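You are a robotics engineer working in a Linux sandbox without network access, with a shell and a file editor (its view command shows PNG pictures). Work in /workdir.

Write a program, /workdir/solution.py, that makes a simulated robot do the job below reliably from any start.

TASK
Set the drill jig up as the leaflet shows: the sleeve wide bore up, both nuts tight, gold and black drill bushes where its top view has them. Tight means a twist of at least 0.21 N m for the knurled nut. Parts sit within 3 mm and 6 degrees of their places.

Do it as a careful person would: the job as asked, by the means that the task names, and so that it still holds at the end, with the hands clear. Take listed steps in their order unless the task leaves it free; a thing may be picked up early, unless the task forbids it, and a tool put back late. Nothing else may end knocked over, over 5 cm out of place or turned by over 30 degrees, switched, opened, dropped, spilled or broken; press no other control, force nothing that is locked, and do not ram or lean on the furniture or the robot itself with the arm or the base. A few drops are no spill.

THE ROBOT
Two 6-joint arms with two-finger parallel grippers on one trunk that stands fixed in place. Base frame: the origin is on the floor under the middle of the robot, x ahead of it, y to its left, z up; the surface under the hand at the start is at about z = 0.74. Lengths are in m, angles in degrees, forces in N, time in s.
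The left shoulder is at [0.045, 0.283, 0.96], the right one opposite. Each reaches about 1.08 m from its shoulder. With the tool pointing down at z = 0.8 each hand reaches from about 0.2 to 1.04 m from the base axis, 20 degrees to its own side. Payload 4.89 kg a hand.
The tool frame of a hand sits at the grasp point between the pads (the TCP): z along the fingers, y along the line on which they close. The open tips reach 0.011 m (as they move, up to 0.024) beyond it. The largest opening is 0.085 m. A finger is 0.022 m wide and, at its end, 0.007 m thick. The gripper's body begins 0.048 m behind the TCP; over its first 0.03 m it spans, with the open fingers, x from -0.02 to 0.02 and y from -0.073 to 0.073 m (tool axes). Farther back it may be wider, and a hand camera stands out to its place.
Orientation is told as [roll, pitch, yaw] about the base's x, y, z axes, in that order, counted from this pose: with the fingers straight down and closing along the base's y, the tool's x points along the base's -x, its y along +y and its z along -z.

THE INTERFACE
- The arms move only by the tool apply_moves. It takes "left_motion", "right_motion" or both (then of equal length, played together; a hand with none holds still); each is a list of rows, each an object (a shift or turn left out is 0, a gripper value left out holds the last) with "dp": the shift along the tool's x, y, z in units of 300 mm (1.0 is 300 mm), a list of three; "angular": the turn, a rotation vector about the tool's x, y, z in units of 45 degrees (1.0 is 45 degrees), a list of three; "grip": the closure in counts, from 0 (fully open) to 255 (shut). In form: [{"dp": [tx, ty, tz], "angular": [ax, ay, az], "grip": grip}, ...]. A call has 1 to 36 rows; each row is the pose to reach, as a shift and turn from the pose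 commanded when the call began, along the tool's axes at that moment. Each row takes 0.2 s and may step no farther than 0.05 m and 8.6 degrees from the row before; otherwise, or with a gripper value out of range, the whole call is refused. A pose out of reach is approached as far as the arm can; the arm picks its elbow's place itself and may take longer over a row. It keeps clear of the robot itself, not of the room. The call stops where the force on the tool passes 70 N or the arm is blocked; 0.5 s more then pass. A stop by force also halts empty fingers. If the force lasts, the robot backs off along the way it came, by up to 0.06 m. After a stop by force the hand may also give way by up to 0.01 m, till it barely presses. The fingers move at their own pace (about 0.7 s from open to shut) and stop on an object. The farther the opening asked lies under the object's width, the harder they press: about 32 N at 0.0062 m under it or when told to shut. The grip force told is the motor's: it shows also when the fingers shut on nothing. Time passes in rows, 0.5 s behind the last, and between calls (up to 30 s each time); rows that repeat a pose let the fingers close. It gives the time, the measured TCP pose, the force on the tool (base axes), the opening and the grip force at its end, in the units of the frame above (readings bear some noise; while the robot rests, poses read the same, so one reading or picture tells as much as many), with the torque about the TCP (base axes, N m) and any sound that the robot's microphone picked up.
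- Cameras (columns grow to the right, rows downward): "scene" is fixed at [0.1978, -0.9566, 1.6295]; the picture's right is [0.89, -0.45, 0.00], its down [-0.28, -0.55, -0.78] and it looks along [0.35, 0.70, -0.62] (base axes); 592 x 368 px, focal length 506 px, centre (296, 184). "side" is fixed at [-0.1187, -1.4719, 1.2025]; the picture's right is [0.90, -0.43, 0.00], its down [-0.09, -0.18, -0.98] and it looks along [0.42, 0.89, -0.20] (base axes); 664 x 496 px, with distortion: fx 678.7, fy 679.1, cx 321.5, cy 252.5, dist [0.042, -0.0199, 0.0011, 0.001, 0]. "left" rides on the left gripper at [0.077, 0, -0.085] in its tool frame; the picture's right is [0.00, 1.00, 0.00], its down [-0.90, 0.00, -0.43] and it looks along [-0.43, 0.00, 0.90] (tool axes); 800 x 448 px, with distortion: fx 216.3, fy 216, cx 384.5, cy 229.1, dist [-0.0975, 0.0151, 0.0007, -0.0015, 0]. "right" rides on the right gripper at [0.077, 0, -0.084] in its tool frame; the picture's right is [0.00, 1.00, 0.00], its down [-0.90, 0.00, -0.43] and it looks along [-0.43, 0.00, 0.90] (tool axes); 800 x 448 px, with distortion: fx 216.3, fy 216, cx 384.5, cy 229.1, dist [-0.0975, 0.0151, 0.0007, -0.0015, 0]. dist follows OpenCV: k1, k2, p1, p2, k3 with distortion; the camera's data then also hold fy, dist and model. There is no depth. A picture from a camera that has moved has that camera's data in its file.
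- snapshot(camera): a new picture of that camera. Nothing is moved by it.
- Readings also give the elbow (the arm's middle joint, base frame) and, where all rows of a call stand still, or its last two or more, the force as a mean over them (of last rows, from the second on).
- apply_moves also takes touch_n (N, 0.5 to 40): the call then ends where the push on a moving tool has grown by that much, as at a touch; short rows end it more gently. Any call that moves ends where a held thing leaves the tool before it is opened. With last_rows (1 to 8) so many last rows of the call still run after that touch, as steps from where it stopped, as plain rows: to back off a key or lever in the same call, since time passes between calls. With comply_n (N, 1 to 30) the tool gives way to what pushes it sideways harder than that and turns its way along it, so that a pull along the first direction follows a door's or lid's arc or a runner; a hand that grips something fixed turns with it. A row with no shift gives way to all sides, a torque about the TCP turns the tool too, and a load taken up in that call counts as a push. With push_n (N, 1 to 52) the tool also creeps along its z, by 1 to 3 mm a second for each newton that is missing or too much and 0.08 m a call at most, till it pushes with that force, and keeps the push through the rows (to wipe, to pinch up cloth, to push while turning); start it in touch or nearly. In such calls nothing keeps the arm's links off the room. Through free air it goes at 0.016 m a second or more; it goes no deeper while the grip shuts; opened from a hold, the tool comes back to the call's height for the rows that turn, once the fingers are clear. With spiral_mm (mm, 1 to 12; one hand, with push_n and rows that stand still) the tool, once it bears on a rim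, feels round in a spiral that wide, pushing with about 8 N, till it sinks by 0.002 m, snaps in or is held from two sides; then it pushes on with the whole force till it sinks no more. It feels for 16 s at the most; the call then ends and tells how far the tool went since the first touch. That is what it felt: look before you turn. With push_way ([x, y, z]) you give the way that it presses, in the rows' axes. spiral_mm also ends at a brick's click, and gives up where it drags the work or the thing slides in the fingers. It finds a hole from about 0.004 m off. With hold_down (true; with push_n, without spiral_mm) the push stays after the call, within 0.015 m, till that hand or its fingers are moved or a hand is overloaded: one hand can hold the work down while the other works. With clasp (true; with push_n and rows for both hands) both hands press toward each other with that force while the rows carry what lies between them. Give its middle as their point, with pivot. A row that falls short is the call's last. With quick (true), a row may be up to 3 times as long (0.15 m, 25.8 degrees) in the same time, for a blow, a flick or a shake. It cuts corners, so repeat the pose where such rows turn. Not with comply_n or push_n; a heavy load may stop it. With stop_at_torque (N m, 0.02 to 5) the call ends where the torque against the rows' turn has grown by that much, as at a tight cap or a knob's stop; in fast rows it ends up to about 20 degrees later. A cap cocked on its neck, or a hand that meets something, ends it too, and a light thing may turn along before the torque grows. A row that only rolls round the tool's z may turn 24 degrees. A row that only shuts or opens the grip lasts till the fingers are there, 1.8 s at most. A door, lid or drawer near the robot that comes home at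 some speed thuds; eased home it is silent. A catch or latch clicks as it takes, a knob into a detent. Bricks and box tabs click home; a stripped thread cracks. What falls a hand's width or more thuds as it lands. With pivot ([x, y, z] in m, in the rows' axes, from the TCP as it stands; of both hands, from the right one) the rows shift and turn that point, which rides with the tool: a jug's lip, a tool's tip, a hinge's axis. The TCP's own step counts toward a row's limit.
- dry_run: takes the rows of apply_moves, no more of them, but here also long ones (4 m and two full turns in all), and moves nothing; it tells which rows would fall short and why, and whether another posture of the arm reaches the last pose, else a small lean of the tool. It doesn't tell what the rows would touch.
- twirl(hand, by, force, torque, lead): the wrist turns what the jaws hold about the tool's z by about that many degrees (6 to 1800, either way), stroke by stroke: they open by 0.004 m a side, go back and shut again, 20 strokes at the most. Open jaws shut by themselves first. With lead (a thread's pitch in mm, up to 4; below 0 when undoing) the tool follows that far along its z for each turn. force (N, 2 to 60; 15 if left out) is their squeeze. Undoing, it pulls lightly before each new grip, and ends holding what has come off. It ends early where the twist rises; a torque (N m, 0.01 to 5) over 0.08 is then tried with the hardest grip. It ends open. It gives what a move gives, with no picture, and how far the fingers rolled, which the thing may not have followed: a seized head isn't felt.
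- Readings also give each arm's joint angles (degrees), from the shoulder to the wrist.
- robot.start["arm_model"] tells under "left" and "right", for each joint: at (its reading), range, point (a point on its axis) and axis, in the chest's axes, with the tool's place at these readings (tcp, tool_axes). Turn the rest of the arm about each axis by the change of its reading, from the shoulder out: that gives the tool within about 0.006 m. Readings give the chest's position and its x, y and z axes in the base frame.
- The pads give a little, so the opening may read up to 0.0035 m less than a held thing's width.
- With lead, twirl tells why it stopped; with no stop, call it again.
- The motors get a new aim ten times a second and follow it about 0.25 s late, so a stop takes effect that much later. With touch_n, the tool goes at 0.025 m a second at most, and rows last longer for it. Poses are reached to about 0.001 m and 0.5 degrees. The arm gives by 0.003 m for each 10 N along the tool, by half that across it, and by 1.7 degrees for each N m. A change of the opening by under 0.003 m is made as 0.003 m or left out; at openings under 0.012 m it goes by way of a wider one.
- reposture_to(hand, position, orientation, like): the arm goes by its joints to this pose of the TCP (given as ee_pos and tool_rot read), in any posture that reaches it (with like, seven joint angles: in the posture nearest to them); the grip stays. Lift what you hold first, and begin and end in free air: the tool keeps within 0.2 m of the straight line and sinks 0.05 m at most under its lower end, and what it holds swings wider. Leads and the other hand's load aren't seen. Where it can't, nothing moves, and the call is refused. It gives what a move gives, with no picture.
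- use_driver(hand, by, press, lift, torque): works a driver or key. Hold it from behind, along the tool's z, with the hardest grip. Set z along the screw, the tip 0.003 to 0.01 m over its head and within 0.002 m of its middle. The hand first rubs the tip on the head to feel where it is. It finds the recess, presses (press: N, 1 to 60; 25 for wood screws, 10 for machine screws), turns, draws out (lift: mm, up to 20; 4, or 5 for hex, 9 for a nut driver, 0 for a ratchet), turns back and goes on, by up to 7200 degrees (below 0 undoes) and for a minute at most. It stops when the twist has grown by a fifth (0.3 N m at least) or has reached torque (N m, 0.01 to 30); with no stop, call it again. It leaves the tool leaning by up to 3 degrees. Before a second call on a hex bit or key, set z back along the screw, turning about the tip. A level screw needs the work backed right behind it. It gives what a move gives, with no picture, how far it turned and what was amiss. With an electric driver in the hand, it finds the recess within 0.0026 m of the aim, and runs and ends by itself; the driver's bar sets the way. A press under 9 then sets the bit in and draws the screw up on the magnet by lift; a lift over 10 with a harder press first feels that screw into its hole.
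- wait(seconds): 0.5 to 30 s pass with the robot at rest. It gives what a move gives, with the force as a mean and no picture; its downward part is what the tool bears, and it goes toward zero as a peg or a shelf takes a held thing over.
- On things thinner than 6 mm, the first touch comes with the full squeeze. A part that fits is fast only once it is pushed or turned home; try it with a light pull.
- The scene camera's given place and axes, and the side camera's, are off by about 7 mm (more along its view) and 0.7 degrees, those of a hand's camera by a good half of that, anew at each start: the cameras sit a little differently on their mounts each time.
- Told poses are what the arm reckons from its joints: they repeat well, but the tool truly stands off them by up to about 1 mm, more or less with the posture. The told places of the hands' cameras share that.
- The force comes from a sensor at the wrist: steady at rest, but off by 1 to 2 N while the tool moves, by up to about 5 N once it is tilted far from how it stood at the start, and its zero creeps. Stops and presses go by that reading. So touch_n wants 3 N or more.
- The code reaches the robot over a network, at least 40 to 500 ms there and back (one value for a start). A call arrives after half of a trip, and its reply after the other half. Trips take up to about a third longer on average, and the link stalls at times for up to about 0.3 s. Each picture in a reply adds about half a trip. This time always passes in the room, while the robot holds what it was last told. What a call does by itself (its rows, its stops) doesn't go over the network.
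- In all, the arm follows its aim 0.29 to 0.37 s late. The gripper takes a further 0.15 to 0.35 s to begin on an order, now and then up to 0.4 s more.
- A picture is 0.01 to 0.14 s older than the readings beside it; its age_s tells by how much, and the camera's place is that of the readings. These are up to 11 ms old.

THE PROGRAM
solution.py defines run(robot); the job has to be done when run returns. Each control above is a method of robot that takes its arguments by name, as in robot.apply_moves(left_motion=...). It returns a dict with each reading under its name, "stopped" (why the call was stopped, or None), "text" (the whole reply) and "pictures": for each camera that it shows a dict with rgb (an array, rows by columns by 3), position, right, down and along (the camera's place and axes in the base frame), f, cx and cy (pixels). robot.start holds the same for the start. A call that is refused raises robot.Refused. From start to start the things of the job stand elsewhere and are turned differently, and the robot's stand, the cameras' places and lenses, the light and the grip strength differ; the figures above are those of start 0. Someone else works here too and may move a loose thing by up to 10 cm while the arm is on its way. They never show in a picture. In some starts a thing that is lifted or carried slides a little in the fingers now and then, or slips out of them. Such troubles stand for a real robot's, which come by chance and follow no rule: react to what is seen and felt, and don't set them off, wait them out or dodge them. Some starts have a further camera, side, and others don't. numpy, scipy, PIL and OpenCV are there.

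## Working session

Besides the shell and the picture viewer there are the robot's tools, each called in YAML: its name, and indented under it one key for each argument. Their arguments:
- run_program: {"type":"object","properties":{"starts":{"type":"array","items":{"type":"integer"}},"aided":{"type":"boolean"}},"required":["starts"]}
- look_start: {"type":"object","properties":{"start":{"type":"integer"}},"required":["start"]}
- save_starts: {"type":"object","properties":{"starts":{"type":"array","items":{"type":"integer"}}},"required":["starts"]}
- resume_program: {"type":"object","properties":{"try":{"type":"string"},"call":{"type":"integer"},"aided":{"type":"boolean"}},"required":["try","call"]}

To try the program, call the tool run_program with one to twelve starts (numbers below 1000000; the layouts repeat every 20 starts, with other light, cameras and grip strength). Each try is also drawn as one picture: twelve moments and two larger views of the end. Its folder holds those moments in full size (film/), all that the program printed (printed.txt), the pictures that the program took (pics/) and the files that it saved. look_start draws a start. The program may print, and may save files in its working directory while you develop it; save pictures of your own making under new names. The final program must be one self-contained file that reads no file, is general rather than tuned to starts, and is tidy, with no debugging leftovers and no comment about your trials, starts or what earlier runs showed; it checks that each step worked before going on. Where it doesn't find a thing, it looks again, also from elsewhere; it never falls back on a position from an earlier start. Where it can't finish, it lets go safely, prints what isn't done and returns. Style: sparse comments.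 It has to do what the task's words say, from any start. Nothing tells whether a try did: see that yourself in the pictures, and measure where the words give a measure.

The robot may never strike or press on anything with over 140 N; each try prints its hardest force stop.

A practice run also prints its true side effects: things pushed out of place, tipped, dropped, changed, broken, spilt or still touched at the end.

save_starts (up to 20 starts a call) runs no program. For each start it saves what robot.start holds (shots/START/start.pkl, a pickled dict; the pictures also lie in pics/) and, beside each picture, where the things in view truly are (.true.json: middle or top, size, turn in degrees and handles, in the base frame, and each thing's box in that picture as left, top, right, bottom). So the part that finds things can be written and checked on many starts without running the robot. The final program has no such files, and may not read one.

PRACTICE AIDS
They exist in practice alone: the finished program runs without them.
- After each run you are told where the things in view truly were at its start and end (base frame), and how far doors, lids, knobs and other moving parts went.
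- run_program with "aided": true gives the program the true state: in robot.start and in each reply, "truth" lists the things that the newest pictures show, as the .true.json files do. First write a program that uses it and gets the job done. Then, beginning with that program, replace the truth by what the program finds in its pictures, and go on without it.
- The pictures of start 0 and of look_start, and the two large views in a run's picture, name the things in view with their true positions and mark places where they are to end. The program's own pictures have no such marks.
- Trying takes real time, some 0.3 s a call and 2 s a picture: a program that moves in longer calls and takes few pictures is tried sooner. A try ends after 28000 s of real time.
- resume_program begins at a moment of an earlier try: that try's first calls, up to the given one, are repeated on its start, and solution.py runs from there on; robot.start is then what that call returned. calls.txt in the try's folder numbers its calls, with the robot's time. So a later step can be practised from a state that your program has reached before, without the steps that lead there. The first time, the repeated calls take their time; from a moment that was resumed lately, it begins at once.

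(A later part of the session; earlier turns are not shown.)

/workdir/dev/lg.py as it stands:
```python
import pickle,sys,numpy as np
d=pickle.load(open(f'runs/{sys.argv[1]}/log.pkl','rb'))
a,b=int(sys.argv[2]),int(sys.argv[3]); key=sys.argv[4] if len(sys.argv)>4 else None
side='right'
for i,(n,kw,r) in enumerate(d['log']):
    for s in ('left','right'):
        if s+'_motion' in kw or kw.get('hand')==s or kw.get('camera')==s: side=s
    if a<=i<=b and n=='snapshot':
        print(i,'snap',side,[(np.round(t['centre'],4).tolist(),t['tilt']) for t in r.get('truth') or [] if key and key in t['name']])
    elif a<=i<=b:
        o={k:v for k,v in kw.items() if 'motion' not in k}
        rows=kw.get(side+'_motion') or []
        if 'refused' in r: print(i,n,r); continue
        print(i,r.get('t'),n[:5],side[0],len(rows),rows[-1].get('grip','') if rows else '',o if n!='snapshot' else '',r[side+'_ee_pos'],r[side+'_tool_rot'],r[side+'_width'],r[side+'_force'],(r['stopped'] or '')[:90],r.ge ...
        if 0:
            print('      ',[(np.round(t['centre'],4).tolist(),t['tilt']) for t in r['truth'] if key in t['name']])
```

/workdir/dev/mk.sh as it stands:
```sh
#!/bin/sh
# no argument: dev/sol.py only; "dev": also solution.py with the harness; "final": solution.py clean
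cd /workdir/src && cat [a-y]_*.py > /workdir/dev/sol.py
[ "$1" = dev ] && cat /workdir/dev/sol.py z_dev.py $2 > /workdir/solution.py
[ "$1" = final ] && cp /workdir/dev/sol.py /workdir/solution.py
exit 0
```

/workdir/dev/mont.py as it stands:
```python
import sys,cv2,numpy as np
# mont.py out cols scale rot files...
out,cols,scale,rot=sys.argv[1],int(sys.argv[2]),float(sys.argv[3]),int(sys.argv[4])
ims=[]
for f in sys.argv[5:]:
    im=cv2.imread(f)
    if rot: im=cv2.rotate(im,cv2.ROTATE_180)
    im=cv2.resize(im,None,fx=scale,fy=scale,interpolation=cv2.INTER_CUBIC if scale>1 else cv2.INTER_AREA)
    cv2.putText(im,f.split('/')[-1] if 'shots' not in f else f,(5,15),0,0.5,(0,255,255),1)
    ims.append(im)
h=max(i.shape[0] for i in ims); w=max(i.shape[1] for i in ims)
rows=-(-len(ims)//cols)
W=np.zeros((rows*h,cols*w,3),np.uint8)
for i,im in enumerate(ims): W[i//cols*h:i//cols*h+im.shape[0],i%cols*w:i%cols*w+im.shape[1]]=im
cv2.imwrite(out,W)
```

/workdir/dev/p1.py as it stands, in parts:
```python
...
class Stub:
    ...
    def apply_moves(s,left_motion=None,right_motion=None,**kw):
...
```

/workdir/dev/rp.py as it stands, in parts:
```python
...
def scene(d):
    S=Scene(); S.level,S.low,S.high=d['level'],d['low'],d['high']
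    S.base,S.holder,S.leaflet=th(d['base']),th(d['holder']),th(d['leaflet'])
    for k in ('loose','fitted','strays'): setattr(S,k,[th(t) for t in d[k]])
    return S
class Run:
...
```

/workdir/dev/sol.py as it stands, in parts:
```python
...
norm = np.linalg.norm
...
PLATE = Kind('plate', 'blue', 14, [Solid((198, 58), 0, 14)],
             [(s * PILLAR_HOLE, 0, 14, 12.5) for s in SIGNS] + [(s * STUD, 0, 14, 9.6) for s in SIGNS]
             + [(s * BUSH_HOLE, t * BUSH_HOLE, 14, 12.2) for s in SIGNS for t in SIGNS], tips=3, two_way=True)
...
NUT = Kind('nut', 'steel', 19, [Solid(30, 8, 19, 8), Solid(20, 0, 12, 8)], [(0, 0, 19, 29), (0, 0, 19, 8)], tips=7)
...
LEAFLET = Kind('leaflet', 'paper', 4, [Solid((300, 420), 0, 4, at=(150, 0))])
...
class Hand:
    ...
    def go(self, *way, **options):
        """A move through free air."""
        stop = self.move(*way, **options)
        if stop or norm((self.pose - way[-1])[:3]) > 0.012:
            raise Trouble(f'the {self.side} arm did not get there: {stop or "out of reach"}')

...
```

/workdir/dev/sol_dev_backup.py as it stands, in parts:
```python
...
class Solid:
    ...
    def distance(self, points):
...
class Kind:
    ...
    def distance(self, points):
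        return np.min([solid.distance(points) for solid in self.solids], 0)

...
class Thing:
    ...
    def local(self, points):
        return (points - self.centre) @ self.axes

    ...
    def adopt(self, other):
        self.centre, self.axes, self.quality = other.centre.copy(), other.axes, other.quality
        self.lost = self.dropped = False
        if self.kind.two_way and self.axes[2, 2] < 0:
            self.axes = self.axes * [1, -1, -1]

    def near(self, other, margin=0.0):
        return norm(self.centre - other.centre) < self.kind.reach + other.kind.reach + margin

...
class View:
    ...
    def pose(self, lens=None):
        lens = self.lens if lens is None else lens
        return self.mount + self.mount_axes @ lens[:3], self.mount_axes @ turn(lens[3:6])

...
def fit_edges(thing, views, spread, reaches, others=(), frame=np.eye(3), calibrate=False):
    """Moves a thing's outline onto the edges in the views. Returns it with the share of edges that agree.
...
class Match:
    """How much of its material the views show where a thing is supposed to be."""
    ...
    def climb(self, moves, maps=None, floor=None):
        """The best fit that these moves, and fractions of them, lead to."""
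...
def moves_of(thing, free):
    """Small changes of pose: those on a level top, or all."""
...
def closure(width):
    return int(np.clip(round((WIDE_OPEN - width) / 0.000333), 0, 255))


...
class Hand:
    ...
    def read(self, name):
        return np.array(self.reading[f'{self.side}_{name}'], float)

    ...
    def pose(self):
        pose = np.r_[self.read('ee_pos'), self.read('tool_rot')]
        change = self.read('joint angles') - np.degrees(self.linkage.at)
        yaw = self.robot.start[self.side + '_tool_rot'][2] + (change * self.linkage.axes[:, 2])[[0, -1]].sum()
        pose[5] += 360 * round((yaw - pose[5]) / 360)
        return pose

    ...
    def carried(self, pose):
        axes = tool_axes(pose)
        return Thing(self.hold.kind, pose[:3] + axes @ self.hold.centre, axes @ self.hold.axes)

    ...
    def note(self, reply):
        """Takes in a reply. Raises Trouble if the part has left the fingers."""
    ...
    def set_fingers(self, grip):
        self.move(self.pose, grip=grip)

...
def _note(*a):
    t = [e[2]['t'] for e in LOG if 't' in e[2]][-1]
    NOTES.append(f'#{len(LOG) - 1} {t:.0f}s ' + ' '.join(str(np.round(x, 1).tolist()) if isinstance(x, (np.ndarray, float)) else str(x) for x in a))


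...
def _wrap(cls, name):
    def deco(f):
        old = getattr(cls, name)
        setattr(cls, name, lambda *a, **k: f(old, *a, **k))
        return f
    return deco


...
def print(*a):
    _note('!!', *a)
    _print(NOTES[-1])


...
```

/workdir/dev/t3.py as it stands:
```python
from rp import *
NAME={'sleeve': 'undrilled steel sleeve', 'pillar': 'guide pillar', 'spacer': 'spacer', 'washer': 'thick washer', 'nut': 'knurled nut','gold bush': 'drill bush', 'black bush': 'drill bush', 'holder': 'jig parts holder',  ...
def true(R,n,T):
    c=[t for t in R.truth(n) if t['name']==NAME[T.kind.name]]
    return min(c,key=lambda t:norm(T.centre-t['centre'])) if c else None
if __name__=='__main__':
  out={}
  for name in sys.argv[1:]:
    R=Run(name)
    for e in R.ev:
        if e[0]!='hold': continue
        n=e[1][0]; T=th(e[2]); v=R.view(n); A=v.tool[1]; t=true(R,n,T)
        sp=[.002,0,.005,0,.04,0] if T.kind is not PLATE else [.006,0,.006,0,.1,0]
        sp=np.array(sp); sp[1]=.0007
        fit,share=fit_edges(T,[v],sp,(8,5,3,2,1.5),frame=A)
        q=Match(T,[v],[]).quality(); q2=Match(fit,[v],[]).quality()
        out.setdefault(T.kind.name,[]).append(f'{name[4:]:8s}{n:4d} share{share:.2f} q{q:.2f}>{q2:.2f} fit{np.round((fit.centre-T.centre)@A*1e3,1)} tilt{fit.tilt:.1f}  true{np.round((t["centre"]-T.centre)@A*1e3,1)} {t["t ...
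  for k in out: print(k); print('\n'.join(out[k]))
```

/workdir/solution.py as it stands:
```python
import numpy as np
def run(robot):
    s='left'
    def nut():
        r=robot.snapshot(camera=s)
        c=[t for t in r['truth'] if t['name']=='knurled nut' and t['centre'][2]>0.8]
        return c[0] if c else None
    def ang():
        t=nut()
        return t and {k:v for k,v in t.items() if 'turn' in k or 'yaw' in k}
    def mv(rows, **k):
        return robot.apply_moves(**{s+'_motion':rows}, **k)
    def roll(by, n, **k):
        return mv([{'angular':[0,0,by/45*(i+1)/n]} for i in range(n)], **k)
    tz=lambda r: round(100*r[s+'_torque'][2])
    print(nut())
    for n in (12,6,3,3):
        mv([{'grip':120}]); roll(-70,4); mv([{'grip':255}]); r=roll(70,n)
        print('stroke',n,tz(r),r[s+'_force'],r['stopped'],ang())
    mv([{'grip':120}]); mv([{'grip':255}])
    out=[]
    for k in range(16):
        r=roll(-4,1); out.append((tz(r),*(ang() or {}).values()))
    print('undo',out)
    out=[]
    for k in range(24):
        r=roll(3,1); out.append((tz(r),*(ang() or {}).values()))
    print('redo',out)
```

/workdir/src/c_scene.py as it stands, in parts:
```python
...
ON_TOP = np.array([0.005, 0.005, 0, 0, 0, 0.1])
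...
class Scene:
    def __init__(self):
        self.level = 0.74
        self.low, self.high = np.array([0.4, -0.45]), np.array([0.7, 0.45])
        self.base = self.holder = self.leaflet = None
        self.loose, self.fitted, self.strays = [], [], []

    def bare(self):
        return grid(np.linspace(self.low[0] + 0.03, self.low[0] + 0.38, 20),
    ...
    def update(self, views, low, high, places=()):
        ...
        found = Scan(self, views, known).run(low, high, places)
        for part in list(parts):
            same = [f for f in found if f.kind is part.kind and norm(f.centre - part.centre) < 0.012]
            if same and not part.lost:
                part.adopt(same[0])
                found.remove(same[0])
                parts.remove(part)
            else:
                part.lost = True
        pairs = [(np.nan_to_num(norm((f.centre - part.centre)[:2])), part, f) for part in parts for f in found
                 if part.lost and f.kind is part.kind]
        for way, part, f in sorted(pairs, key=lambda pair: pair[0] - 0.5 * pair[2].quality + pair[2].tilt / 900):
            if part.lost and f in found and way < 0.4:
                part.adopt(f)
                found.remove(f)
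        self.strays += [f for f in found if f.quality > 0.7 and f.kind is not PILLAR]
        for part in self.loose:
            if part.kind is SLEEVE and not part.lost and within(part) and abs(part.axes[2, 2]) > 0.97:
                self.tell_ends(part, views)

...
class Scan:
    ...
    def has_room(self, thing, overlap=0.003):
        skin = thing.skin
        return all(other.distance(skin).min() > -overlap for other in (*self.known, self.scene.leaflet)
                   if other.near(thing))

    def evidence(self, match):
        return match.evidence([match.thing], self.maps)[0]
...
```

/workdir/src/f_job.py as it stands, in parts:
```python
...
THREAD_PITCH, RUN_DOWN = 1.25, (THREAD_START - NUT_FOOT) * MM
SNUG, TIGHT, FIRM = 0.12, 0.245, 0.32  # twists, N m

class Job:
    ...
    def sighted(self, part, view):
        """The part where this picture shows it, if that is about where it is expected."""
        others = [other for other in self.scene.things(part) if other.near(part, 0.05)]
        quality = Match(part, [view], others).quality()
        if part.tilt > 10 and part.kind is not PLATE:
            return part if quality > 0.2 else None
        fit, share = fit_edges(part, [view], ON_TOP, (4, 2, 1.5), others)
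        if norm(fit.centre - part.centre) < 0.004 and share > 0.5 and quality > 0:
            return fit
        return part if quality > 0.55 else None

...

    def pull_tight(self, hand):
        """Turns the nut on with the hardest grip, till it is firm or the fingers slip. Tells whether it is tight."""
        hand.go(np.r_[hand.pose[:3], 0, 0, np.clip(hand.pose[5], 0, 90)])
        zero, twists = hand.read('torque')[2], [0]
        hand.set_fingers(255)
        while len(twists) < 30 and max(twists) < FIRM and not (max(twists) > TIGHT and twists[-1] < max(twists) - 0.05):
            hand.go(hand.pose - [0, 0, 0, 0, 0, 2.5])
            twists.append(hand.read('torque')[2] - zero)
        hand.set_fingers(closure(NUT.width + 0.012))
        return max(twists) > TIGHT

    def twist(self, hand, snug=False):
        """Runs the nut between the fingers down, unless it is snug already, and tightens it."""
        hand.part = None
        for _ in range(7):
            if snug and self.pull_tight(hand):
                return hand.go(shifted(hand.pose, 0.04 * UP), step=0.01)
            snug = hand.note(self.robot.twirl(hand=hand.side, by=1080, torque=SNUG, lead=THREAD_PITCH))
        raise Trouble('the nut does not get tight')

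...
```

View /workdir/dev/m.png

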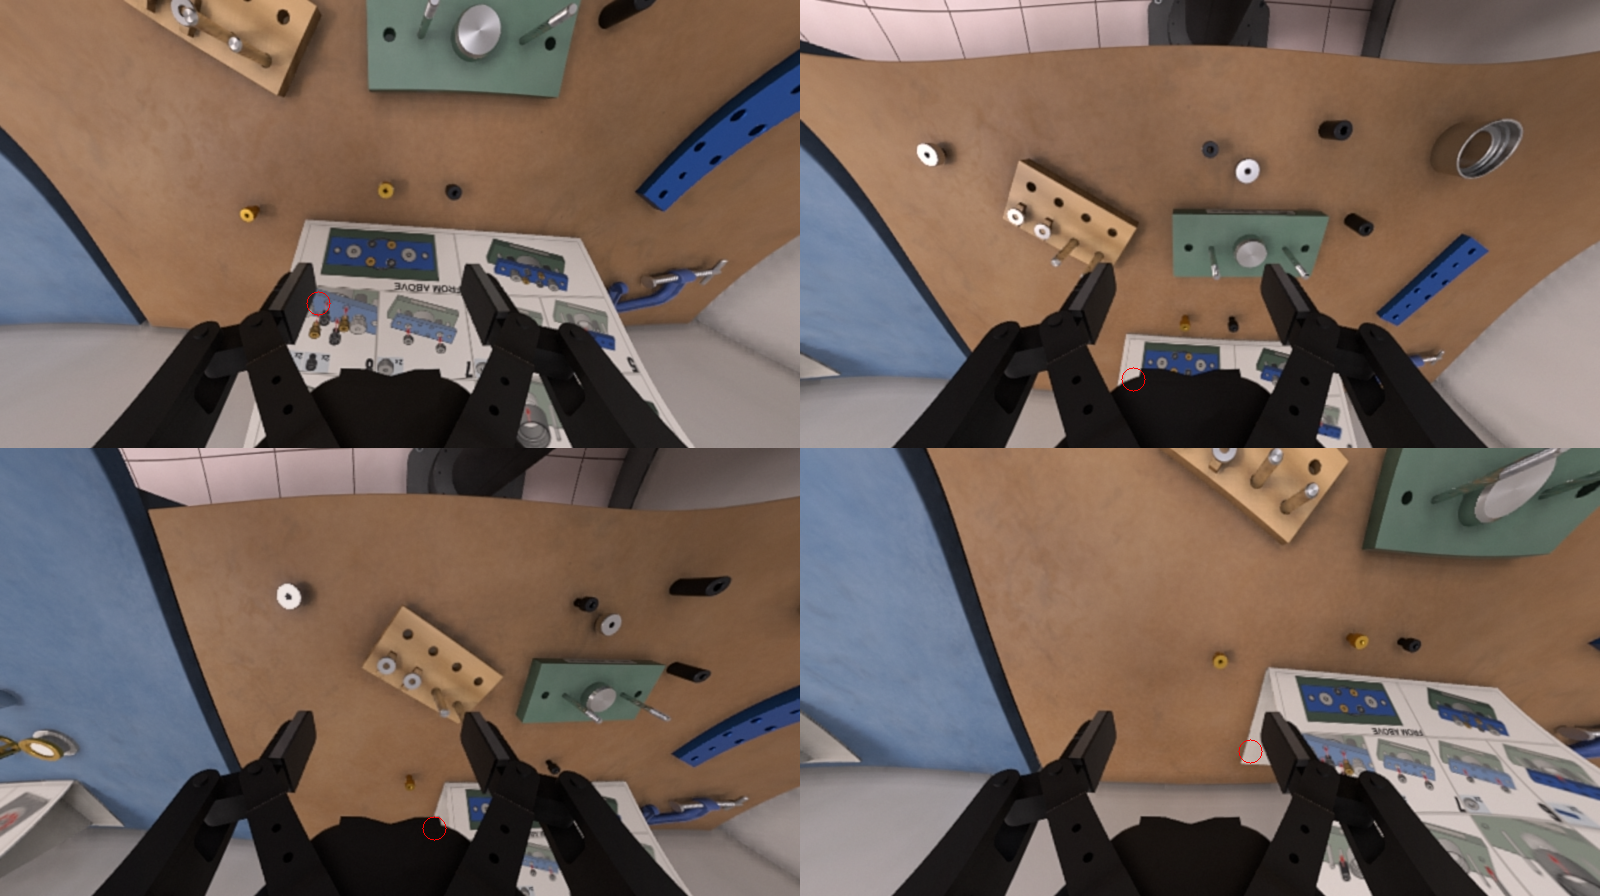

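```bash
cd /workdir && python3 - <<'E'
def rep(a,b):
    global s
    assert s.count(a)==1,(s.count(a),a)
    s=s.replace(a,b)
p='src/f_job.py'; s=open(p).read()
rep("SNUG, TIGHT, FIRM = 0.12, 0.245, 0.32","SNUG, TIGHT, FIRM = 0.12, 0.23, 0.33")
a=s.index("    def pull_tight"); b=s.index("    def twist(self")
s=s[:a]+'''    def pull_tight(self, hand):
        """Turns the nut on with the hardest grip, till it is firm or the fingers slip. Tells whether it is tight."""
        hand.go(np.r_[hand.pose[:3], 0, 0, np.clip(hand.pose[5], 0, 90)])
        zero, twists = hand.read('torque')[2], []
        hand.set_fingers(255)
        while len(twists) < 28 and max(twists, default=0) < zero + FIRM:
            hand.go(hand.pose - [0, 0, 0, 0, 0, 2.5])
            twists.append(hand.read('torque')[2])
        hand.set_fingers(closure(NUT.width + 0.012))
        twist = max(twists) - (zero + hand.read('torque')[2]) / 2
        print(f'The nut took a twist of {twist:.2f} N m.')
        return twist > TIGHT

'''+s[b:]
rep("""        quality = Match(part, [view], others).quality()
        if part.tilt > 10 and part.kind is not PLATE:
            return part if quality > 0.2 else None
        fit, share = fit_edges(part, [view], ON_TOP, (4, 2, 1.5), others)
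""","""        match = Match(part, [view], others)
        if part.tilt > 10 and part.kind is not PLATE:
            best = match.climb(moves_of(part, False))
            return part if best.quality() > 0.2 and norm(best.thing.centre - part.centre) < 0.007 else None
        quality = match.quality()
        fit, share = fit_edges(part, [view], ON_TOP, (4, 2, 1.5), others)
""")
open(p,'w').write(s)

p='src/c_scene.py'; s=open(p).read()
rep("""        self.loose, self.fitted, self.strays = [], [], []
""","""        self.loose, self.fitted, self.strays = [], [], []
        self.doubts = []  # places where a part did not show again
""")
rep("""            else:
                part.lost = True
        pairs = [(np.nan_to_num(norm((f.centre - part.centre)[:2])), part, f) for part in parts for f in found
                 if part.lost and f.kind is part.kind]
        for way, part, f in sorted(pairs, key=lambda pair: pair[0] - 0.5 * pair[2].quality + pair[2].tilt / 900):
            if part.lost and f in found and way < 0.4:
                part.adopt(f)
                found.remove(f)
""","""            elif not part.lost:
                part.lost = True
                self.doubts.append(part.centre)

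        def way(part, find):
            return np.nan_to_num(norm((find.centre - part.centre)[:2]))

        def doubt(part, find):
            missed = sum(norm(find.centre - place) < 0.012 for place in self.doubts)
            return way(part, find) + missed - 0.5 * find.quality + find.tilt / 900

        for part, find in sorted(product(parts, found), key=lambda pair: doubt(*pair)):
            if part.lost and find in found and find.kind is part.kind and way(part, find) < norm(high - low):
                part.adopt(find)
                found.remove(find)
""")
rep("""        skin = thing.skin
        return all(other.distance(skin).min() > -overlap for other in (*self.known, self.scene.leaflet)
                   if other.near(thing))
""","""        skin = thing.skin
        _, aside, before = self.scene.leaflet.local(thing.centre)
        return ((before > 0 or abs(aside) > LEAFLET.body.half[1] + 0.015)
                and all(other.distance(skin).min() > -overlap for other in self.known if other.near(thing)))
""")
open(p,'w').write(s)
E
cat > dev/sab.py <<'E'


_done, _rng = {}, []


@_wrap(Hand, 'go')
def _(old, h, *way, **k):
    if not _rng:
        _rng.append(np.random.default_rng(int(abs(h.robot.start['right_ee_pos'][0]) * 1e4) + SEED))
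    rng = _rng[0]
    if h.part and len(way) > 3 and id(h.part) not in _done:
        _done[id(h.part)] = 1
        if rng.random() < CHANCE.get(h.part.kind.name, 0.6):
            way = way[:rng.integers(1, len(way) - 1)]
            old(h, *way, **k)
            _note('SAB', h.part.kind.name, h.carried(h.pose).centre * 1e3)
            h.robot.apply_moves(**{h.side + '_motion': [{'grip': closure(h.part.kind.width + 0.004)}]})
            h.note(h.robot.apply_moves(**{h.side + '_motion': [{'grip': 255}]}))
            return
    return old(h, *way, **k)


SEED, CHANCE = 1, {'plate': 0.5}
E
dev/mk.sh dev ../dev/sab.py; python3 -c "import ast;ast.parse(open('solution.py').read())"; tail -5 solution.py; cat dev/t4.py
```

```text
            return
    return old(h, *way, **k)


SEED, CHANCE = 1, {'plate': 0.5}
from t3 import *
import time
def replay(R,e,show=True):
    _,ns,low,high,places,before,after=e
    S=scene(before); vs=[R.view(n) for n in ns]; t0=time.time()
    S.update(vs,low,high,[th(p) for p in places])
    truth=[t for n in ns for t in R.truth(n)]
    o=''
    for p in S.loose:
        c=[t for t in truth if t['name']==NAME[p.kind.name]]
        if p.lost: o+=f' | {p.kind.name} LOST'; continue
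        if not np.all((p.centre[:2]>low)&(p.centre[:2]<high)): continue
        t=min(c,key=lambda t:norm(p.centre-t['centre'])) if c else None
        if not t: o+=f' | {p.kind.name} ?'; continue
        err=norm(p.centre-t['centre'])*1e3; dt=abs(p.tilt-t['tilt']); dt=min(dt,abs(180-dt)) if not p.kind.two_way else min(dt,abs(180-p.tilt-t['tilt']))
        if show or err>2.5 or abs(p.tilt-t['tilt'])>8 and not(p.kind.two_way and dt<8): o+=f' | {p.kind.name} {err:.1f}mm t{p.tilt:.0f}/{t["tilt"]} q{p.quality:.2f}'
    o+=''.join(f' STRAY {p.kind.name} {np.round(p.centre,3)}' for p in S.strays)
    return S,vs,o
if __name__=='__main__':
    R=Run(sys.argv[1]); a,b=int(sys.argv[2]),int(sys.argv[3])
    for e in R.ev:
        if e[0]=='update' and a<=e[1][-1]<=b:
            S,vs,o=replay(R,e,len(sys.argv)>4)
            if o: print(e[1][-1],len(vs),o)
```

```bash
cd /workdir/dev && for r in 010_start2 010_start6; do echo $r; python3 t4.py $r 0 600; done
```

```text
010_start2
58 2  STRAY nut [ 0.849 -0.192  0.749]
80 2  STRAY nut [ 0.849 -0.192  0.749]
99 2  STRAY nut [ 0.849 -0.192  0.749]
119 2  STRAY nut [ 0.849 -0.192  0.749]
139 2  STRAY nut [ 0.849 -0.192  0.749]
155 2  STRAY nut [ 0.849 -0.192  0.749]
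174 2  STRAY nut [ 0.849 -0.192  0.749]
197 2  STRAY nut [ 0.849 -0.192  0.749]
216 2  STRAY nut [ 0.849 -0.192  0.749]
232 2  STRAY nut [ 0.849 -0.192  0.749]
270 2  STRAY nut [ 0.849 -0.192  0.749]
317 2  STRAY nut [ 0.849 -0.192  0.749]
335 2  STRAY nut [ 0.849 -0.192  0.749]
357 2  STRAY nut [ 0.849 -0.192  0.749]
378 2  STRAY nut [ 0.849 -0.192  0.749]
010_start6
297 2  | gold bush LOST
```

run_program:
  starts: [11,12,13,16,18]
  aided: true

```text
start 11: the program ran to its end; ended at 1740 s after 626 calls; force stops 0; side effects: none; picture: runs/012_start11/film.png
truly, at the start (base frame, m): undrilled steel sleeve middle [0.483, 0.066, 0.757], turned -91.0 degrees; jig plate middle [0.544, 0.35, 0.747], turned -59.0 degrees; guide pillar middle [0.692, -0.247, 0.779], turned -88.0 degrees; spacer middle [0.533, -0.033, 0.757], turned 169.0 degrees; thick washer middle [0.696, -0.329, 0.77], turned -88.0 degrees; guide pillar middle [0.694, -0.287, 0.779], turned -88.0 degrees; spacer middle [0.698, 0.162, 0.757], turned -118.0 degrees; thick washer middle [0.697, -0.369, 0.77], turned -88.0 degrees; drill bush middle [0.482, -0.431, 0.753], turned 30.0 degrees; drill bush middle [0.758, -0.153, 0.753], turned -5.0 degrees; drill bush middle [0.796, -0.233, 0.753], turned -26.0 degrees; drill bush middle [0.76, -0.064, 0.753], turned -177.0 degrees; knurled nut middle [0.458, -0.172, 0.75], turned 121.0 degrees; knurled nut middle [0.76, -0.334, 0.75], turned -17.0 degrees; jig parts holder middle [0.672, -0.308, 0.754], turned -88.0 degrees; drill jig base middle [0.637, -0.04, 0.784], turned -90.0 degrees
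truly, at the end (base frame, m): undrilled steel sleeve middle [0.638, -0.04, 0.781], turned -50.0 degrees; jig plate middle [0.637, -0.039, 0.806], turned -90.0 degrees; guide pillar middle [0.637, -0.123, 0.782], turned -83.0 degrees; spacer middle [0.637, -0.092, 0.781], turned -152.0 degrees; thick washer middle [0.637, -0.092, 0.815], turned -66.0 degrees; guide pillar middle [0.637, 0.043, 0.782], turned -17.0 degrees; spacer middle [0.637, 0.012, 0.781], turned -88.0 degrees; thick washer middle [0.637, 0.012, 0.815], turned -12.0 degrees; drill bush middle [0.656, -0.058, 0.812], turned 30.0 degrees; drill bush middle [0.618, -0.02, 0.812], turned -5.0 degrees; drill bush middle [0.656, -0.021, 0.812], turned -83.0 degrees; drill bush middle [0.618, -0.058, 0.812], turned -177.0 degrees; knurled nut middle [0.637, -0.092, 0.826], turned -77.0 degrees; knurled nut middle [0.637, 0.012, 0.826], turned -34.0 degrees
#70 181s !! Trying again: the sleeve slipped from the fingers.
#95 238s !! Trying again: the left arm did not get there: out of reach.
#156 376s !! Trying again: the pillar slipped from the fingers.
#254 604s !! Trying again: the plate slipped from the fingers.
#277 658s !! Trying again: the washer slipped from the fingers.
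#337 784s !! Trying again: the nut slipped from the fingers.
#396 1067s !! The nut took a twist of 0.35 N m.
#430 1302s !! The nut took a twist of 0.34 N m.
#454 1347s !! The nut took a twist of 0.38 N m.
#531 1514s !! Trying again: the black bush slipped from the fingers.
#626 1740s end

start 12: the program ran to its end; ended at 364 s after 172 calls; force stops 0; side effects: none; picture: runs/012_start12/film.png
truly, at the start (base frame, m): undrilled steel sleeve middle [0.746, 0.01, 0.757], turned -78.0 degrees; jig plate middle [0.704, 0.314, 0.747], turned 29.0 degrees; guide pillar middle [0.684, -0.295, 0.779], turned -89.0 degrees; spacer middle [0.562, 0.235, 0.757], turned -138.0 degrees; thick washer middle [0.686, -0.377, 0.77], turned -89.0 degrees; guide pillar middle [0.684, -0.335, 0.779], turned -89.0 degrees; spacer middle [0.476, 0.231, 0.757], turned -111.0 degrees; thick washer middle [0.687, -0.417, 0.77], turned -89.0 degrees; drill bush middle [0.508, -0.215, 0.753], turned -171.0 degrees; drill bush middle [0.549, -0.123, 0.753], turned -84.0 degrees; drill bush middle [0.734, -0.2, 0.753], turned -133.0 degrees; drill bush middle [0.72, -0.136, 0.753], turned 107.0 degrees; knurled nut middle [0.575, -0.463, 0.75], turned -167.0 degrees; knurled nut middle [0.549, -0.262, 0.75], turned 99.0 degrees; drill jig base middle [0.637, -0.04, 0.784], turned -90.0 degrees; jig parts holder middle [0.662, -0.355, 0.754], turned -89.0 degrees
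truly, at the end (base frame, m): undrilled steel sleeve middle [0.707, -0.01, 0.772], turned -76.0 degrees; jig plate middle [0.704, 0.314, 0.747], turned 29.0 degrees; guide pillar middle [0.684, -0.295, 0.779], turned -89.0 degrees; spacer middle [0.562, 0.235, 0.757], turned -138.0 degrees; thick washer middle [0.686, -0.377, 0.77], turned -89.0 degrees; guide pillar middle [0.684, -0.335, 0.779], turned -89.0 degrees; spacer middle [0.476, 0.231, 0.757], turned -111.0 degrees; thick washer middle [0.687, -0.417, 0.77], turned -89.0 degrees; drill bush middle [0.508, -0.215, 0.753], turned -171.0 degrees; drill bush middle [0.549, -0.123, 0.753], turned -84.0 degrees; drill bush middle [0.734, -0.2, 0.753], turned -133.0 degrees; drill bush middle [0.72, -0.136, 0.753], turned 107.0 degrees; knurled nut middle [0.575, -0.463, 0.75], turned -167.0 degrees; knurled nut middle [0.549, -0.262, 0.75], turned 99.0 degrees
#70 137s !! Trying again: the sleeve slipped from the fingers.
#168 351s !! Not done, because a sleeve is not to be found. Still to fit: sleeve, pillar, pillar, spacer, spacer, plate, washer, washer, nut, nut, black bush, gold bush, gold bush, black bush.
#172 364s end

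start 13: the program ran to its end; ended at 645 s after 288 calls; force stops 0; side effects: none; picture: runs/012_start13/film.png
truly, at the start (base frame, m): undrilled steel sleeve middle [0.74, 0.323, 0.757], turned -48.0 degrees; jig plate middle [0.756, 0.508, 0.747], turned -80.0 degrees; guide pillar middle [0.708, -0.088, 0.779], turned -79.0 degrees; spacer middle [0.614, 0.349, 0.757], turned 56.0 degrees; thick washer middle [0.725, -0.168, 0.77], turned -79.0 degrees; guide pillar middle [0.716, -0.127, 0.779], turned -79.0 degrees; spacer middle [0.56, 0.254, 0.757], turned 21.0 degrees; thick washer middle [0.732, -0.207, 0.77], turned -79.0 degrees; drill bush middle [0.78, 0.13, 0.753], turned 114.0 degrees; drill bush middle [0.551, -0.194, 0.753], turned -58.0 degrees; drill bush middle [0.546, 0.047, 0.753], turned -176.0 degrees; drill bush middle [0.806, 0.058, 0.753], turned 134.0 degrees; knurled nut middle [0.632, -0.312, 0.75], turned 42.0 degrees; knurled nut middle [0.583, -0.122, 0.75], turned 42.0 degrees; jig parts holder middle [0.697, -0.151, 0.754], turned -79.0 degrees; drill jig base middle [0.687, 0.11, 0.784], turned -90.0 degrees
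truly, at the end (base frame, m): undrilled steel sleeve middle [0.687, 0.11, 0.781], turned -48.0 degrees; jig plate middle [0.756, 0.508, 0.747], turned -80.0 degrees; guide pillar middle [0.656, -0.064, 0.746], turned 102.0 degrees; spacer middle [0.614, 0.349, 0.757], turned 56.0 degrees; thick washer middle [0.724, -0.168, 0.77], turned -79.0 degrees; guide pillar middle [0.692, 0.041, 0.791], turned -69.0 degrees; spacer middle [0.56, 0.254, 0.757], turned 21.0 degrees; thick washer middle [0.732, -0.207, 0.77], turned -79.0 degrees; drill bush middle [0.78, 0.13, 0.753], turned 114.0 degrees; drill bush middle [0.551, -0.194, 0.753], turned -58.0 degrees; drill bush middle [0.546, 0.047, 0.753], turned -176.0 degrees; drill bush middle [0.806, 0.058, 0.753], turned 134.0 degrees; knurled nut middle [0.632, -0.312, 0.75], turned 42.0 degrees; knurled nut middle [0.583, -0.122, 0.75], turned 42.0 degrees
#90 202s !! Trying again: the pillar slipped from the fingers.
#117 257s !! Trying again: the pillar slipped from the fingers.
#190 437s !! Trying again: there is no room to grip the pillar.
#197 451s !! Trying again: there is no room to grip the pillar.
#204 465s !! Trying again: there is no room to grip the pillar.
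#211 481s !! Trying again: there is no room to grip the pillar.
#218 497s !! Trying again: there is no room to grip the pillar.
#225 511s !! Trying again: there is no room to grip the pillar.
#232 524s !! Trying again: there is no room to grip the pillar.
#239 539s !! Trying again: there is no room to grip the pillar.
#246 554s !! Trying again: there is no room to grip the pillar.
#253 570s !! Trying again: there is no room to grip the pillar.
#260 584s !! Trying again: there is no room to grip the pillar.
#267 598s !! Trying again: there is no room to grip the pillar.
#274 612s !! Trying again: there is no room to grip the pillar.
#281 627s !! Trying again: there is no room to grip the pillar.
#284 636s !! Not done, because a step failed again and again. Still to fit: pillar, spacer, spacer, plate, washer, washer, nut, nut, black bush, gold bush, gold bush, black bush.
#288 645s end

start 16: the program ran to its end; ended at 1111 s after 614 calls; force stops 0; side effects: none; picture: runs/012_start16/film.png
truly, at the start (base frame, m): undrilled steel sleeve middle [0.473, -0.073, 0.757], turned -146.0 degrees; jig plate middle [0.545, 0.354, 0.747], turned -161.0 degrees; guide pillar middle [0.642, -0.1, 0.779], turned -90.0 degrees; spacer middle [0.693, 0.209, 0.757], turned 28.0 degrees; thick washer middle [0.643, -0.182, 0.77], turned -90.0 degrees; guide pillar middle [0.642, -0.14, 0.779], turned -90.0 degrees; spacer middle [0.477, 0.243, 0.757], turned 162.0 degrees; thick washer middle [0.643, -0.222, 0.77], turned -90.0 degrees; drill bush middle [0.556, -0.084, 0.753], turned 9.0 degrees; drill bush middle [0.676, 0.008, 0.753], turned 94.0 degrees; drill bush middle [0.409, 0.151, 0.753], turned -153.0 degrees; drill bush middle [0.678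, 0.047, 0.753], turned 169.0 degrees; knurled nut middle [0.433, -0.208, 0.75], turned 69.0 degrees; knurled nut middle [0.532, -0.169, 0.75], turned -103.0 degrees; jig parts holder middle [0.62, -0.16, 0.754], turned -90.0 degrees; drill jig base middle [0.587, 0.11, 0.784], turned -90.0 degrees
truly, at the end (base frame, m): undrilled steel sleeve middle [0.587, 0.11, 0.781], turned -145.0 degrees; jig plate middle [0.587, 0.11, 0.806], turned -89.0 degrees; guide pillar middle [0.588, 0.027, 0.782], turned -78.0 degrees; spacer middle [0.587, 0.057, 0.781], turned 68.0 degrees; thick washer middle [0.588, 0.058, 0.815], turned -46.0 degrees; guide pillar middle [0.586, 0.193, 0.782], turned -90.0 degrees; thick washer middle [0.586, 0.162, 0.815], turned -54.0 degrees; drill bush middle [0.556, -0.084, 0.753], turned 9.0 degrees; drill bush middle [0.676, 0.008, 0.753], turned 94.0 degrees; drill bush middle [0.409, 0.151, 0.753], turned -153.0 degrees; drill bush middle [0.747, 0.026, 0.749], turned 168.0 degrees; knurled nut middle [0.441, -0.29, 0.749], turned 168.0 degrees; knurled nut middle [0.674, 0.072, 0.753], turned -23.0 degrees
#69 140s !! Trying again: the sleeve slipped from the fingers.
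#106 203s !! Trying again: the pillar slipped from the fingers.
#176 337s !! Trying again: the spacer slipped from the fingers.
#217 411s !! Trying again: the plate slipped from the fingers.
#242 455s !! Trying again: the washer slipped from the fingers.
#276 512s !! Trying again: the washer slipped from the fingers.
#290 536s !! Trying again: the fingers did not close on the washer.
#329 601s !! Trying again: the nut slipped from the fingers.
#382 698s !! Trying again: the right arm did not get there: stopped in row 1 (right hand): the held thing left the tool; the commanded pose is now the measured one.
#397 729s !! Trying again: the nut is no longer where it was.
#408 747s !! Trying again: the nut is no longer where it was.
#436 795s !! Trying again: the nut slipped from the fingers.
#609 1101s !! Not done, because a step failed again and again. Still to fit: nut, nut, black bush, gold bush, gold bush, black bush.
#614 1111s end

start 18: the program ran to its end; ended at 1541 s after 609 calls; force stops 0; side effects: none; picture: runs/012_start18/film.png
truly, at the start (base frame, m): undrilled steel sleeve middle [0.547, 0.452, 0.757], turned 23.0 degrees; jig plate middle [0.798, 0.472, 0.747], turned 2.0 degrees; guide pillar middle [0.734, -0.087, 0.779], turned -92.0 degrees; spacer middle [0.612, 0.28, 0.757], turned -124.0 degrees; thick washer middle [0.733, -0.169, 0.77], turned -92.0 degrees; guide pillar middle [0.733, -0.127, 0.779], turned -92.0 degrees; spacer middle [0.659, 0.306, 0.757], turned -155.0 degrees; thick washer middle [0.732, -0.209, 0.77], turned -92.0 degrees; drill bush middle [0.795, -0.171, 0.753], turned 51.0 degrees; drill bush middle [0.8, 0.078, 0.753], turned -76.0 degrees; drill bush middle [0.849, -0.012, 0.753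], turned 4.0 degrees; drill bush middle [0.799, -0.015, 0.753], turned -135.0 degrees; knurled nut middle [0.524, 0.115, 0.75], turned -135.0 degrees; knurled nut middle [0.78, -0.292, 0.75], turned 111.0 degrees; jig parts holder middle [0.71, -0.146, 0.754], turned -92.0 degrees; drill jig base middle [0.687, 0.11, 0.784], turned -90.0 degrees
truly, at the end (base frame, m): undrilled steel sleeve middle [0.687, 0.11, 0.781], turned 23.0 degrees; jig plate middle [0.687, 0.11, 0.806], turned 90.0 degrees; guide pillar middle [0.687, 0.027, 0.782], turned -92.0 degrees; spacer middle [0.687, 0.161, 0.781], turned -127.0 degrees; thick washer middle [0.687, 0.058, 0.815], turned -168.0 degrees; guide pillar middle [0.687, 0.193, 0.782], turned -79.0 degrees; spacer middle [0.687, 0.058, 0.781], turned 144.0 degrees; thick washer middle [0.687, 0.162, 0.815], turned -154.0 degrees; drill bush middle [0.706, 0.091, 0.812], turned 67.0 degrees; drill bush middle [0.668, 0.129, 0.812], turned -34.0 degrees; drill bush middle [0.668, 0.091, 0.812], turned 4.0 degrees; drill bush middle [0.706, 0.129, 0.812], turned -165.0 degrees; knurled nut middle [0.687, 0.058, 0.826], turned -162.0 degrees; knurled nut middle [0.687, 0.162, 0.826], turned 92.0 degrees
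#106 225s !! Trying again: the pillar slipped from the fingers.
#146 305s !! Trying again: the spacer slipped from the fingers.
#184 376s !! Trying again: the spacer slipped from the fingers.
#300 612s !! Trying again: the washer slipped from the fingers.
#357 882s !! The nut took a twist of 0.40 N m.
#393 1118s !! The nut took a twist of 0.36 N m.
#405 1145s !! The nut took a twist of 0.38 N m.
#421 1171s !! Trying again: the black bush slipped from the fingers.
#500 1323s !! Trying again: the gold bush slipped from the fingers.
#609 1541s end
```

```bash
cd /workdir; sed -n '3,$p' runs/012_start12/notes.txt | cut -c1-200 | tail -16; python3 dev/lg.py 012_start12 68 82 sleeve | grep snap; cd dev; python3 - <<'E'
from rp import *
R=Run('012_start12')
ns=[n for n in R.views if 70<n<100]; print(ns)
os.system('python3 rp.py 012_start12 2 1 '+' '.join(map(str,ns[:4])))
E
```

```text
#54 106s update 8 5.9s holder [0.661, -0.356, 0.75] t0 q0.00; sleeve [0.746, 0.009, 0.757] t0 q0.88; pillar [0.683, -0.296, 0.779] t0 q0.79; pillar [0.684, -0.336, 0.779] t0 q0.76; spacer [0.561, 0.23
#58 117s update 2 0.7s 
#58 117s PLAN sleeve q0.98 err[-0.8, -0.6, 0.4] tilt0/0 right [0.0, 0.0, 45.0] [0.0, 0.0, 59.9] seat
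#60 121s  sighted sleeve [0.3, -0.1, 0.0] err[-0.5, -0.7, 0.4] tilt0/0
#68 134s SAB sleeve [701.9, -10.8, 857.2]
#70 137s  insert
#70 137s !! Trying again: the sleeve slipped from the fingers.
#77 147s update 2 2.7s 
#96 185s update 8 8.6s sleeve LOST
#114 226s update 8 4.7s sleeve LOST STRAY nut [0.735, -0.014, 0.755]
#132 265s update 8 5.7s sleeve LOST STRAY nut [0.734, -0.007, 0.755]
#150 306s update 8 11.0s sleeve LOST
#168 351s update 8 4.9s sleeve LOST STRAY nut [0.734, -0.015, 0.755]
#168 351s !! Not done, because a sleeve is not to be found. Still to fit: sleeve, pillar, pillar, spacer, spacer, plate, washer, washer, nut, nut, black bush, gold bush, gold bush, black bush.
#172 364s end
75 snap right [([0.707, -0.01, 0.772], 31)]
77 snap right [([0.707, -0.01, 0.772], 31)]
80 snap right [([0.707, -0.01, 0.772], 31)]
82 snap right [([0.707, -0.01, 0.772], 31)]
[75, 77, 80, 82, 84, 86, 90, 92, 94, 96, 98]
```

View /workdir/dev/m.png

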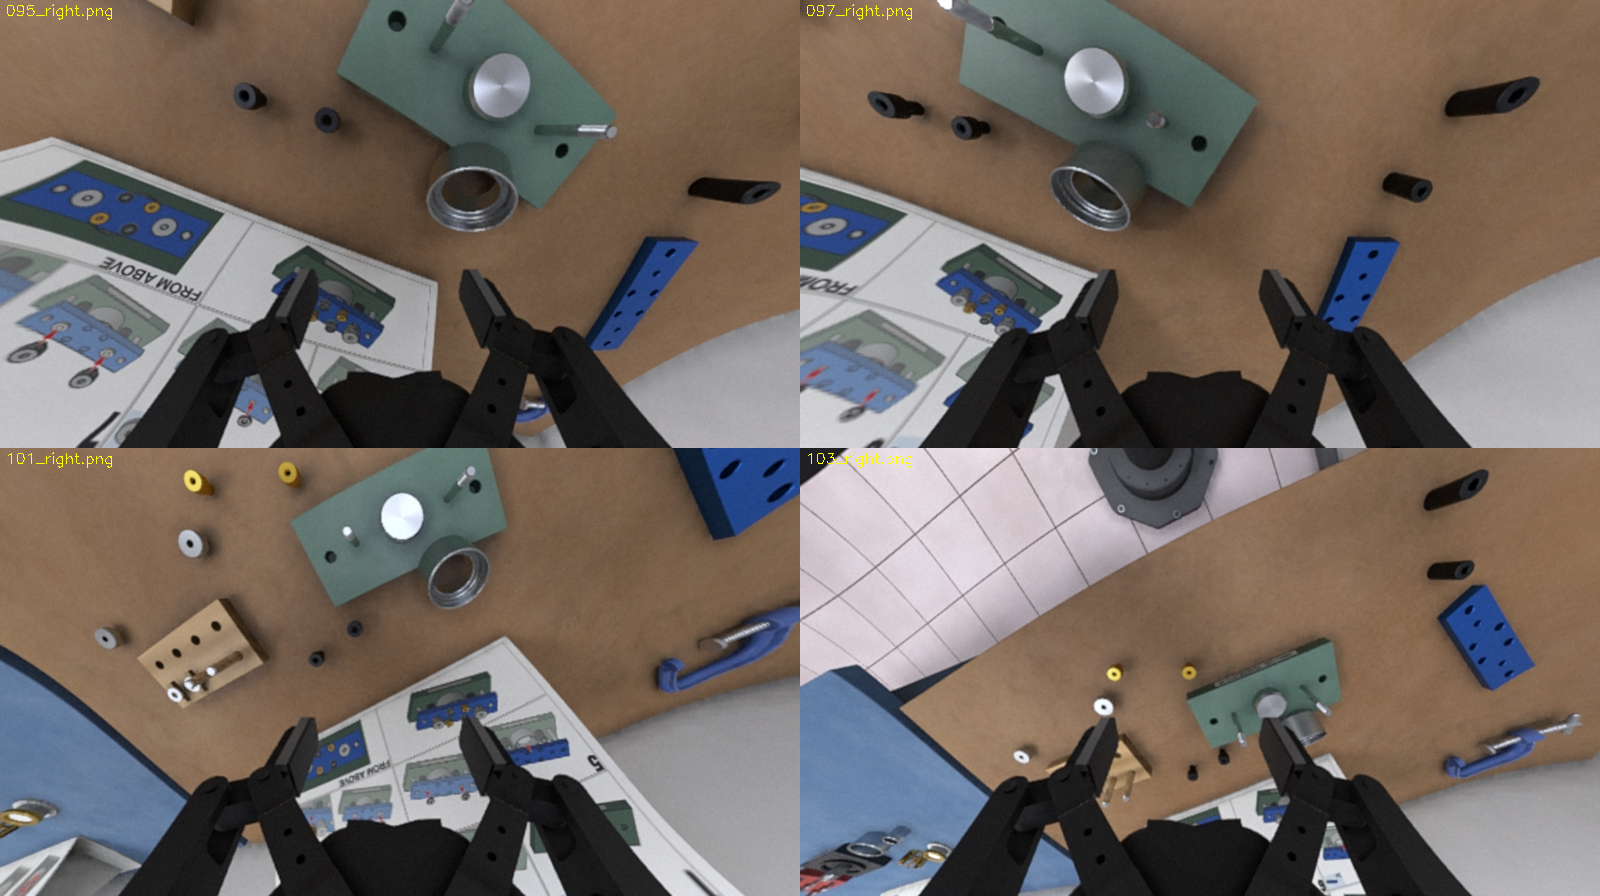

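```bash
cd /workdir && sed -n '9,$p' runs/012_start13/notes.txt | cut -c1-200 | head -32; python3 dev/lg.py 012_start13 88 190 pillar | grep snap | cut -c1-120 | uniq -f3; cd dev; python3 - <<'E'
from rp import *
R=Run('012_start13')
ns=[n for n in R.views if 88<n<200]; print(ns)
E
```

```text
#77 178s update 2 0.3s pillar [0.706, -0.088, 0.779] t0 q0.80
#77 178s PLAN pillar q0.90 err[-1.8, -0.8, -0.3] tilt0/0 right [0.0, 0.0, -60.0] [0.0, 0.0, -60.0] seat
#80 183s  sighted pillar [0.1, 1.5, 0.0] err[-1.7, 0.7, -0.3] tilt0/0
#88 199s SAB pillar [685.9, 26.7, 830.0]
#90 202s  insert
#90 202s !! Trying again: the pillar slipped from the fingers.
#99 222s update 2 0.2s 
#105 236s update 2 0.3s 
#105 236s PLAN pillar q0.86 err[-1.1, 0.5, -0.3] tilt0/0 right [0.0, 0.0, 60.0] [0.0, 0.0, 60.0] seat
#107 241s  sighted pillar [0.2, -0.7, 0.0] err[-0.9, -0.2, -0.3] tilt0/0
#115 254s SAB pillar [703.3, -65.9, 823.1]
#117 257s  insert
#117 257s !! Trying again: the pillar slipped from the fingers.
#124 270s update 2 0.3s pillar [0.752, -0.023, 0.746] t90 q0.85
#128 278s update 2 0.2s 
#128 278s PLAN pillar q0.88 err[-1.1, 0.9, -0.3] tilt90/90 right [-0.0, 40.0, -46.0] [0.0, -50.0, -0.0] seat
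#131 284s  sighted pillar same err[-1.1, 0.9, -0.3] tilt90/90
#144 337s  insert touch[0.2, -0.3, 14.2] spiral[-1.2, 0.3, 8.3] spiral[-1.8, 3.9, 1.4]
#147 341s  sighted pillar same err[-6.0, -13.7, -9.5] tilt0/31
#164 377s update 7 6.3s pillar [0.689, 0.07, 0.798] t0 q0.31; gold bush [0.549, -0.195, 0.753] t0 q0.75
#169 392s update 2 0.2s pillar LOST
#186 426s update 7 4.1s pillar [0.654, -0.064, 0.746] t90 q0.70
#190 437s update 2 0.5s 
#190 437s !! Trying again: there is no room to grip the pillar.
#197 451s update 2 0.5s 
#197 451s !! Trying again: there is no room to grip the pillar.
#204 465s update 2 0.3s 
#204 465s !! Trying again: there is no room to grip the pillar.
#211 481s update 2 0.5s 
#211 481s !! Trying again: there is no room to grip the pillar.
#218 497s update 2 0.3s 
#218 497s !! Trying again: there is no room to grip the pillar.
97 snap left [([0.708, -0.088, 0.779], 0), ([0.688, 0.038, 0.793], 21)]
122 snap right [([0.753, -0.025, 0.746], 90), ([0.688, 0.038, 0.793], 21)]
147 snap right [([0.656, -0.064, 0.746], 90), ([0.692, 0.041, 0.791], 31)]
[97, 99, 103, 105, 107, 122, 124, 126, 128, 131, 147, 150, 152, 154, 158, 160, 162, 164, 166, 169, 172, 174, 176, 178, 182, 184, 186, 188, 190, 195, 197]
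```

```bash
cd /workdir/dev && python3 rp.py 012_start13 2 1 97 99 147 188; cd ..; python3 dev/lg.py 012_start13 138 147 | cut -c1-220
```

```text
138 296.4 apply r 2  {} [0.7729, -0.0459, 0.8188] [-0.3, 39.8, -46.0] 0.012 [0.0, 1.1, -0.8]   
139 300.4 apply r 16  {} [0.6634, 0.0258, 0.8475] [0.0, -50.2, -0.3] 0.012 [-1.0, -3.6, 2.4]   
140 301.7 apply r 2  {} [0.6653, 0.0284, 0.8346] [0.7, -50.0, -0.3] 0.012 [-1.4, -2.1, 1.1]   
141 303.0 apply r 2  {} [0.6646, 0.0272, 0.8351] [-0.1, -50.1, 0.3] 0.012 [-0.2, -1.1, 0.1]   
142 306.2 apply r 20  {'touch_n': 8} [0.6649, 0.027, 0.826] [-0.2, -50.2, -0.2] 0.012 [0.2, -1.2, 2.1] stopped in row 13 (right hand): the force on the tool changed by as much as was asked; the  
143 319.6 apply r 3  {'push_n': 12, 'spiral_mm': 3, 'push_way': [0.7682835235935233, 0.0022343998284055974, 0.6401057997176147]} [0.6635, 0.0276, 0.8201] [0.2, -50.9, -1.0] 0.0116 [-0.1, -1.7, 0.5] stopped in row 3 (righ
144 337.1 apply r 3  {'push_n': 12, 'spiral_mm': 5, 'push_way': [0.776046407066546, -0.002201469399757389, 0.6306719651384441]} [0.6629, 0.0312, 0.8132] [0.2, -51.3, -1.3] 0.0116 [0.2, -1.2, 8.3]   
145 339.4 apply r 1 198 {} [0.6628, 0.031, 0.8132] [0.1, -51.2, -1.1] 0.0188 [-0.2, -1.6, 0.4]   
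146 341.2 apply r 5  {} [0.628, 0.0322, 0.8381] [0.3, -51.3, -1.2] 0.0188 [0.5, -1.0, 0.6]   
147 snap right []
```

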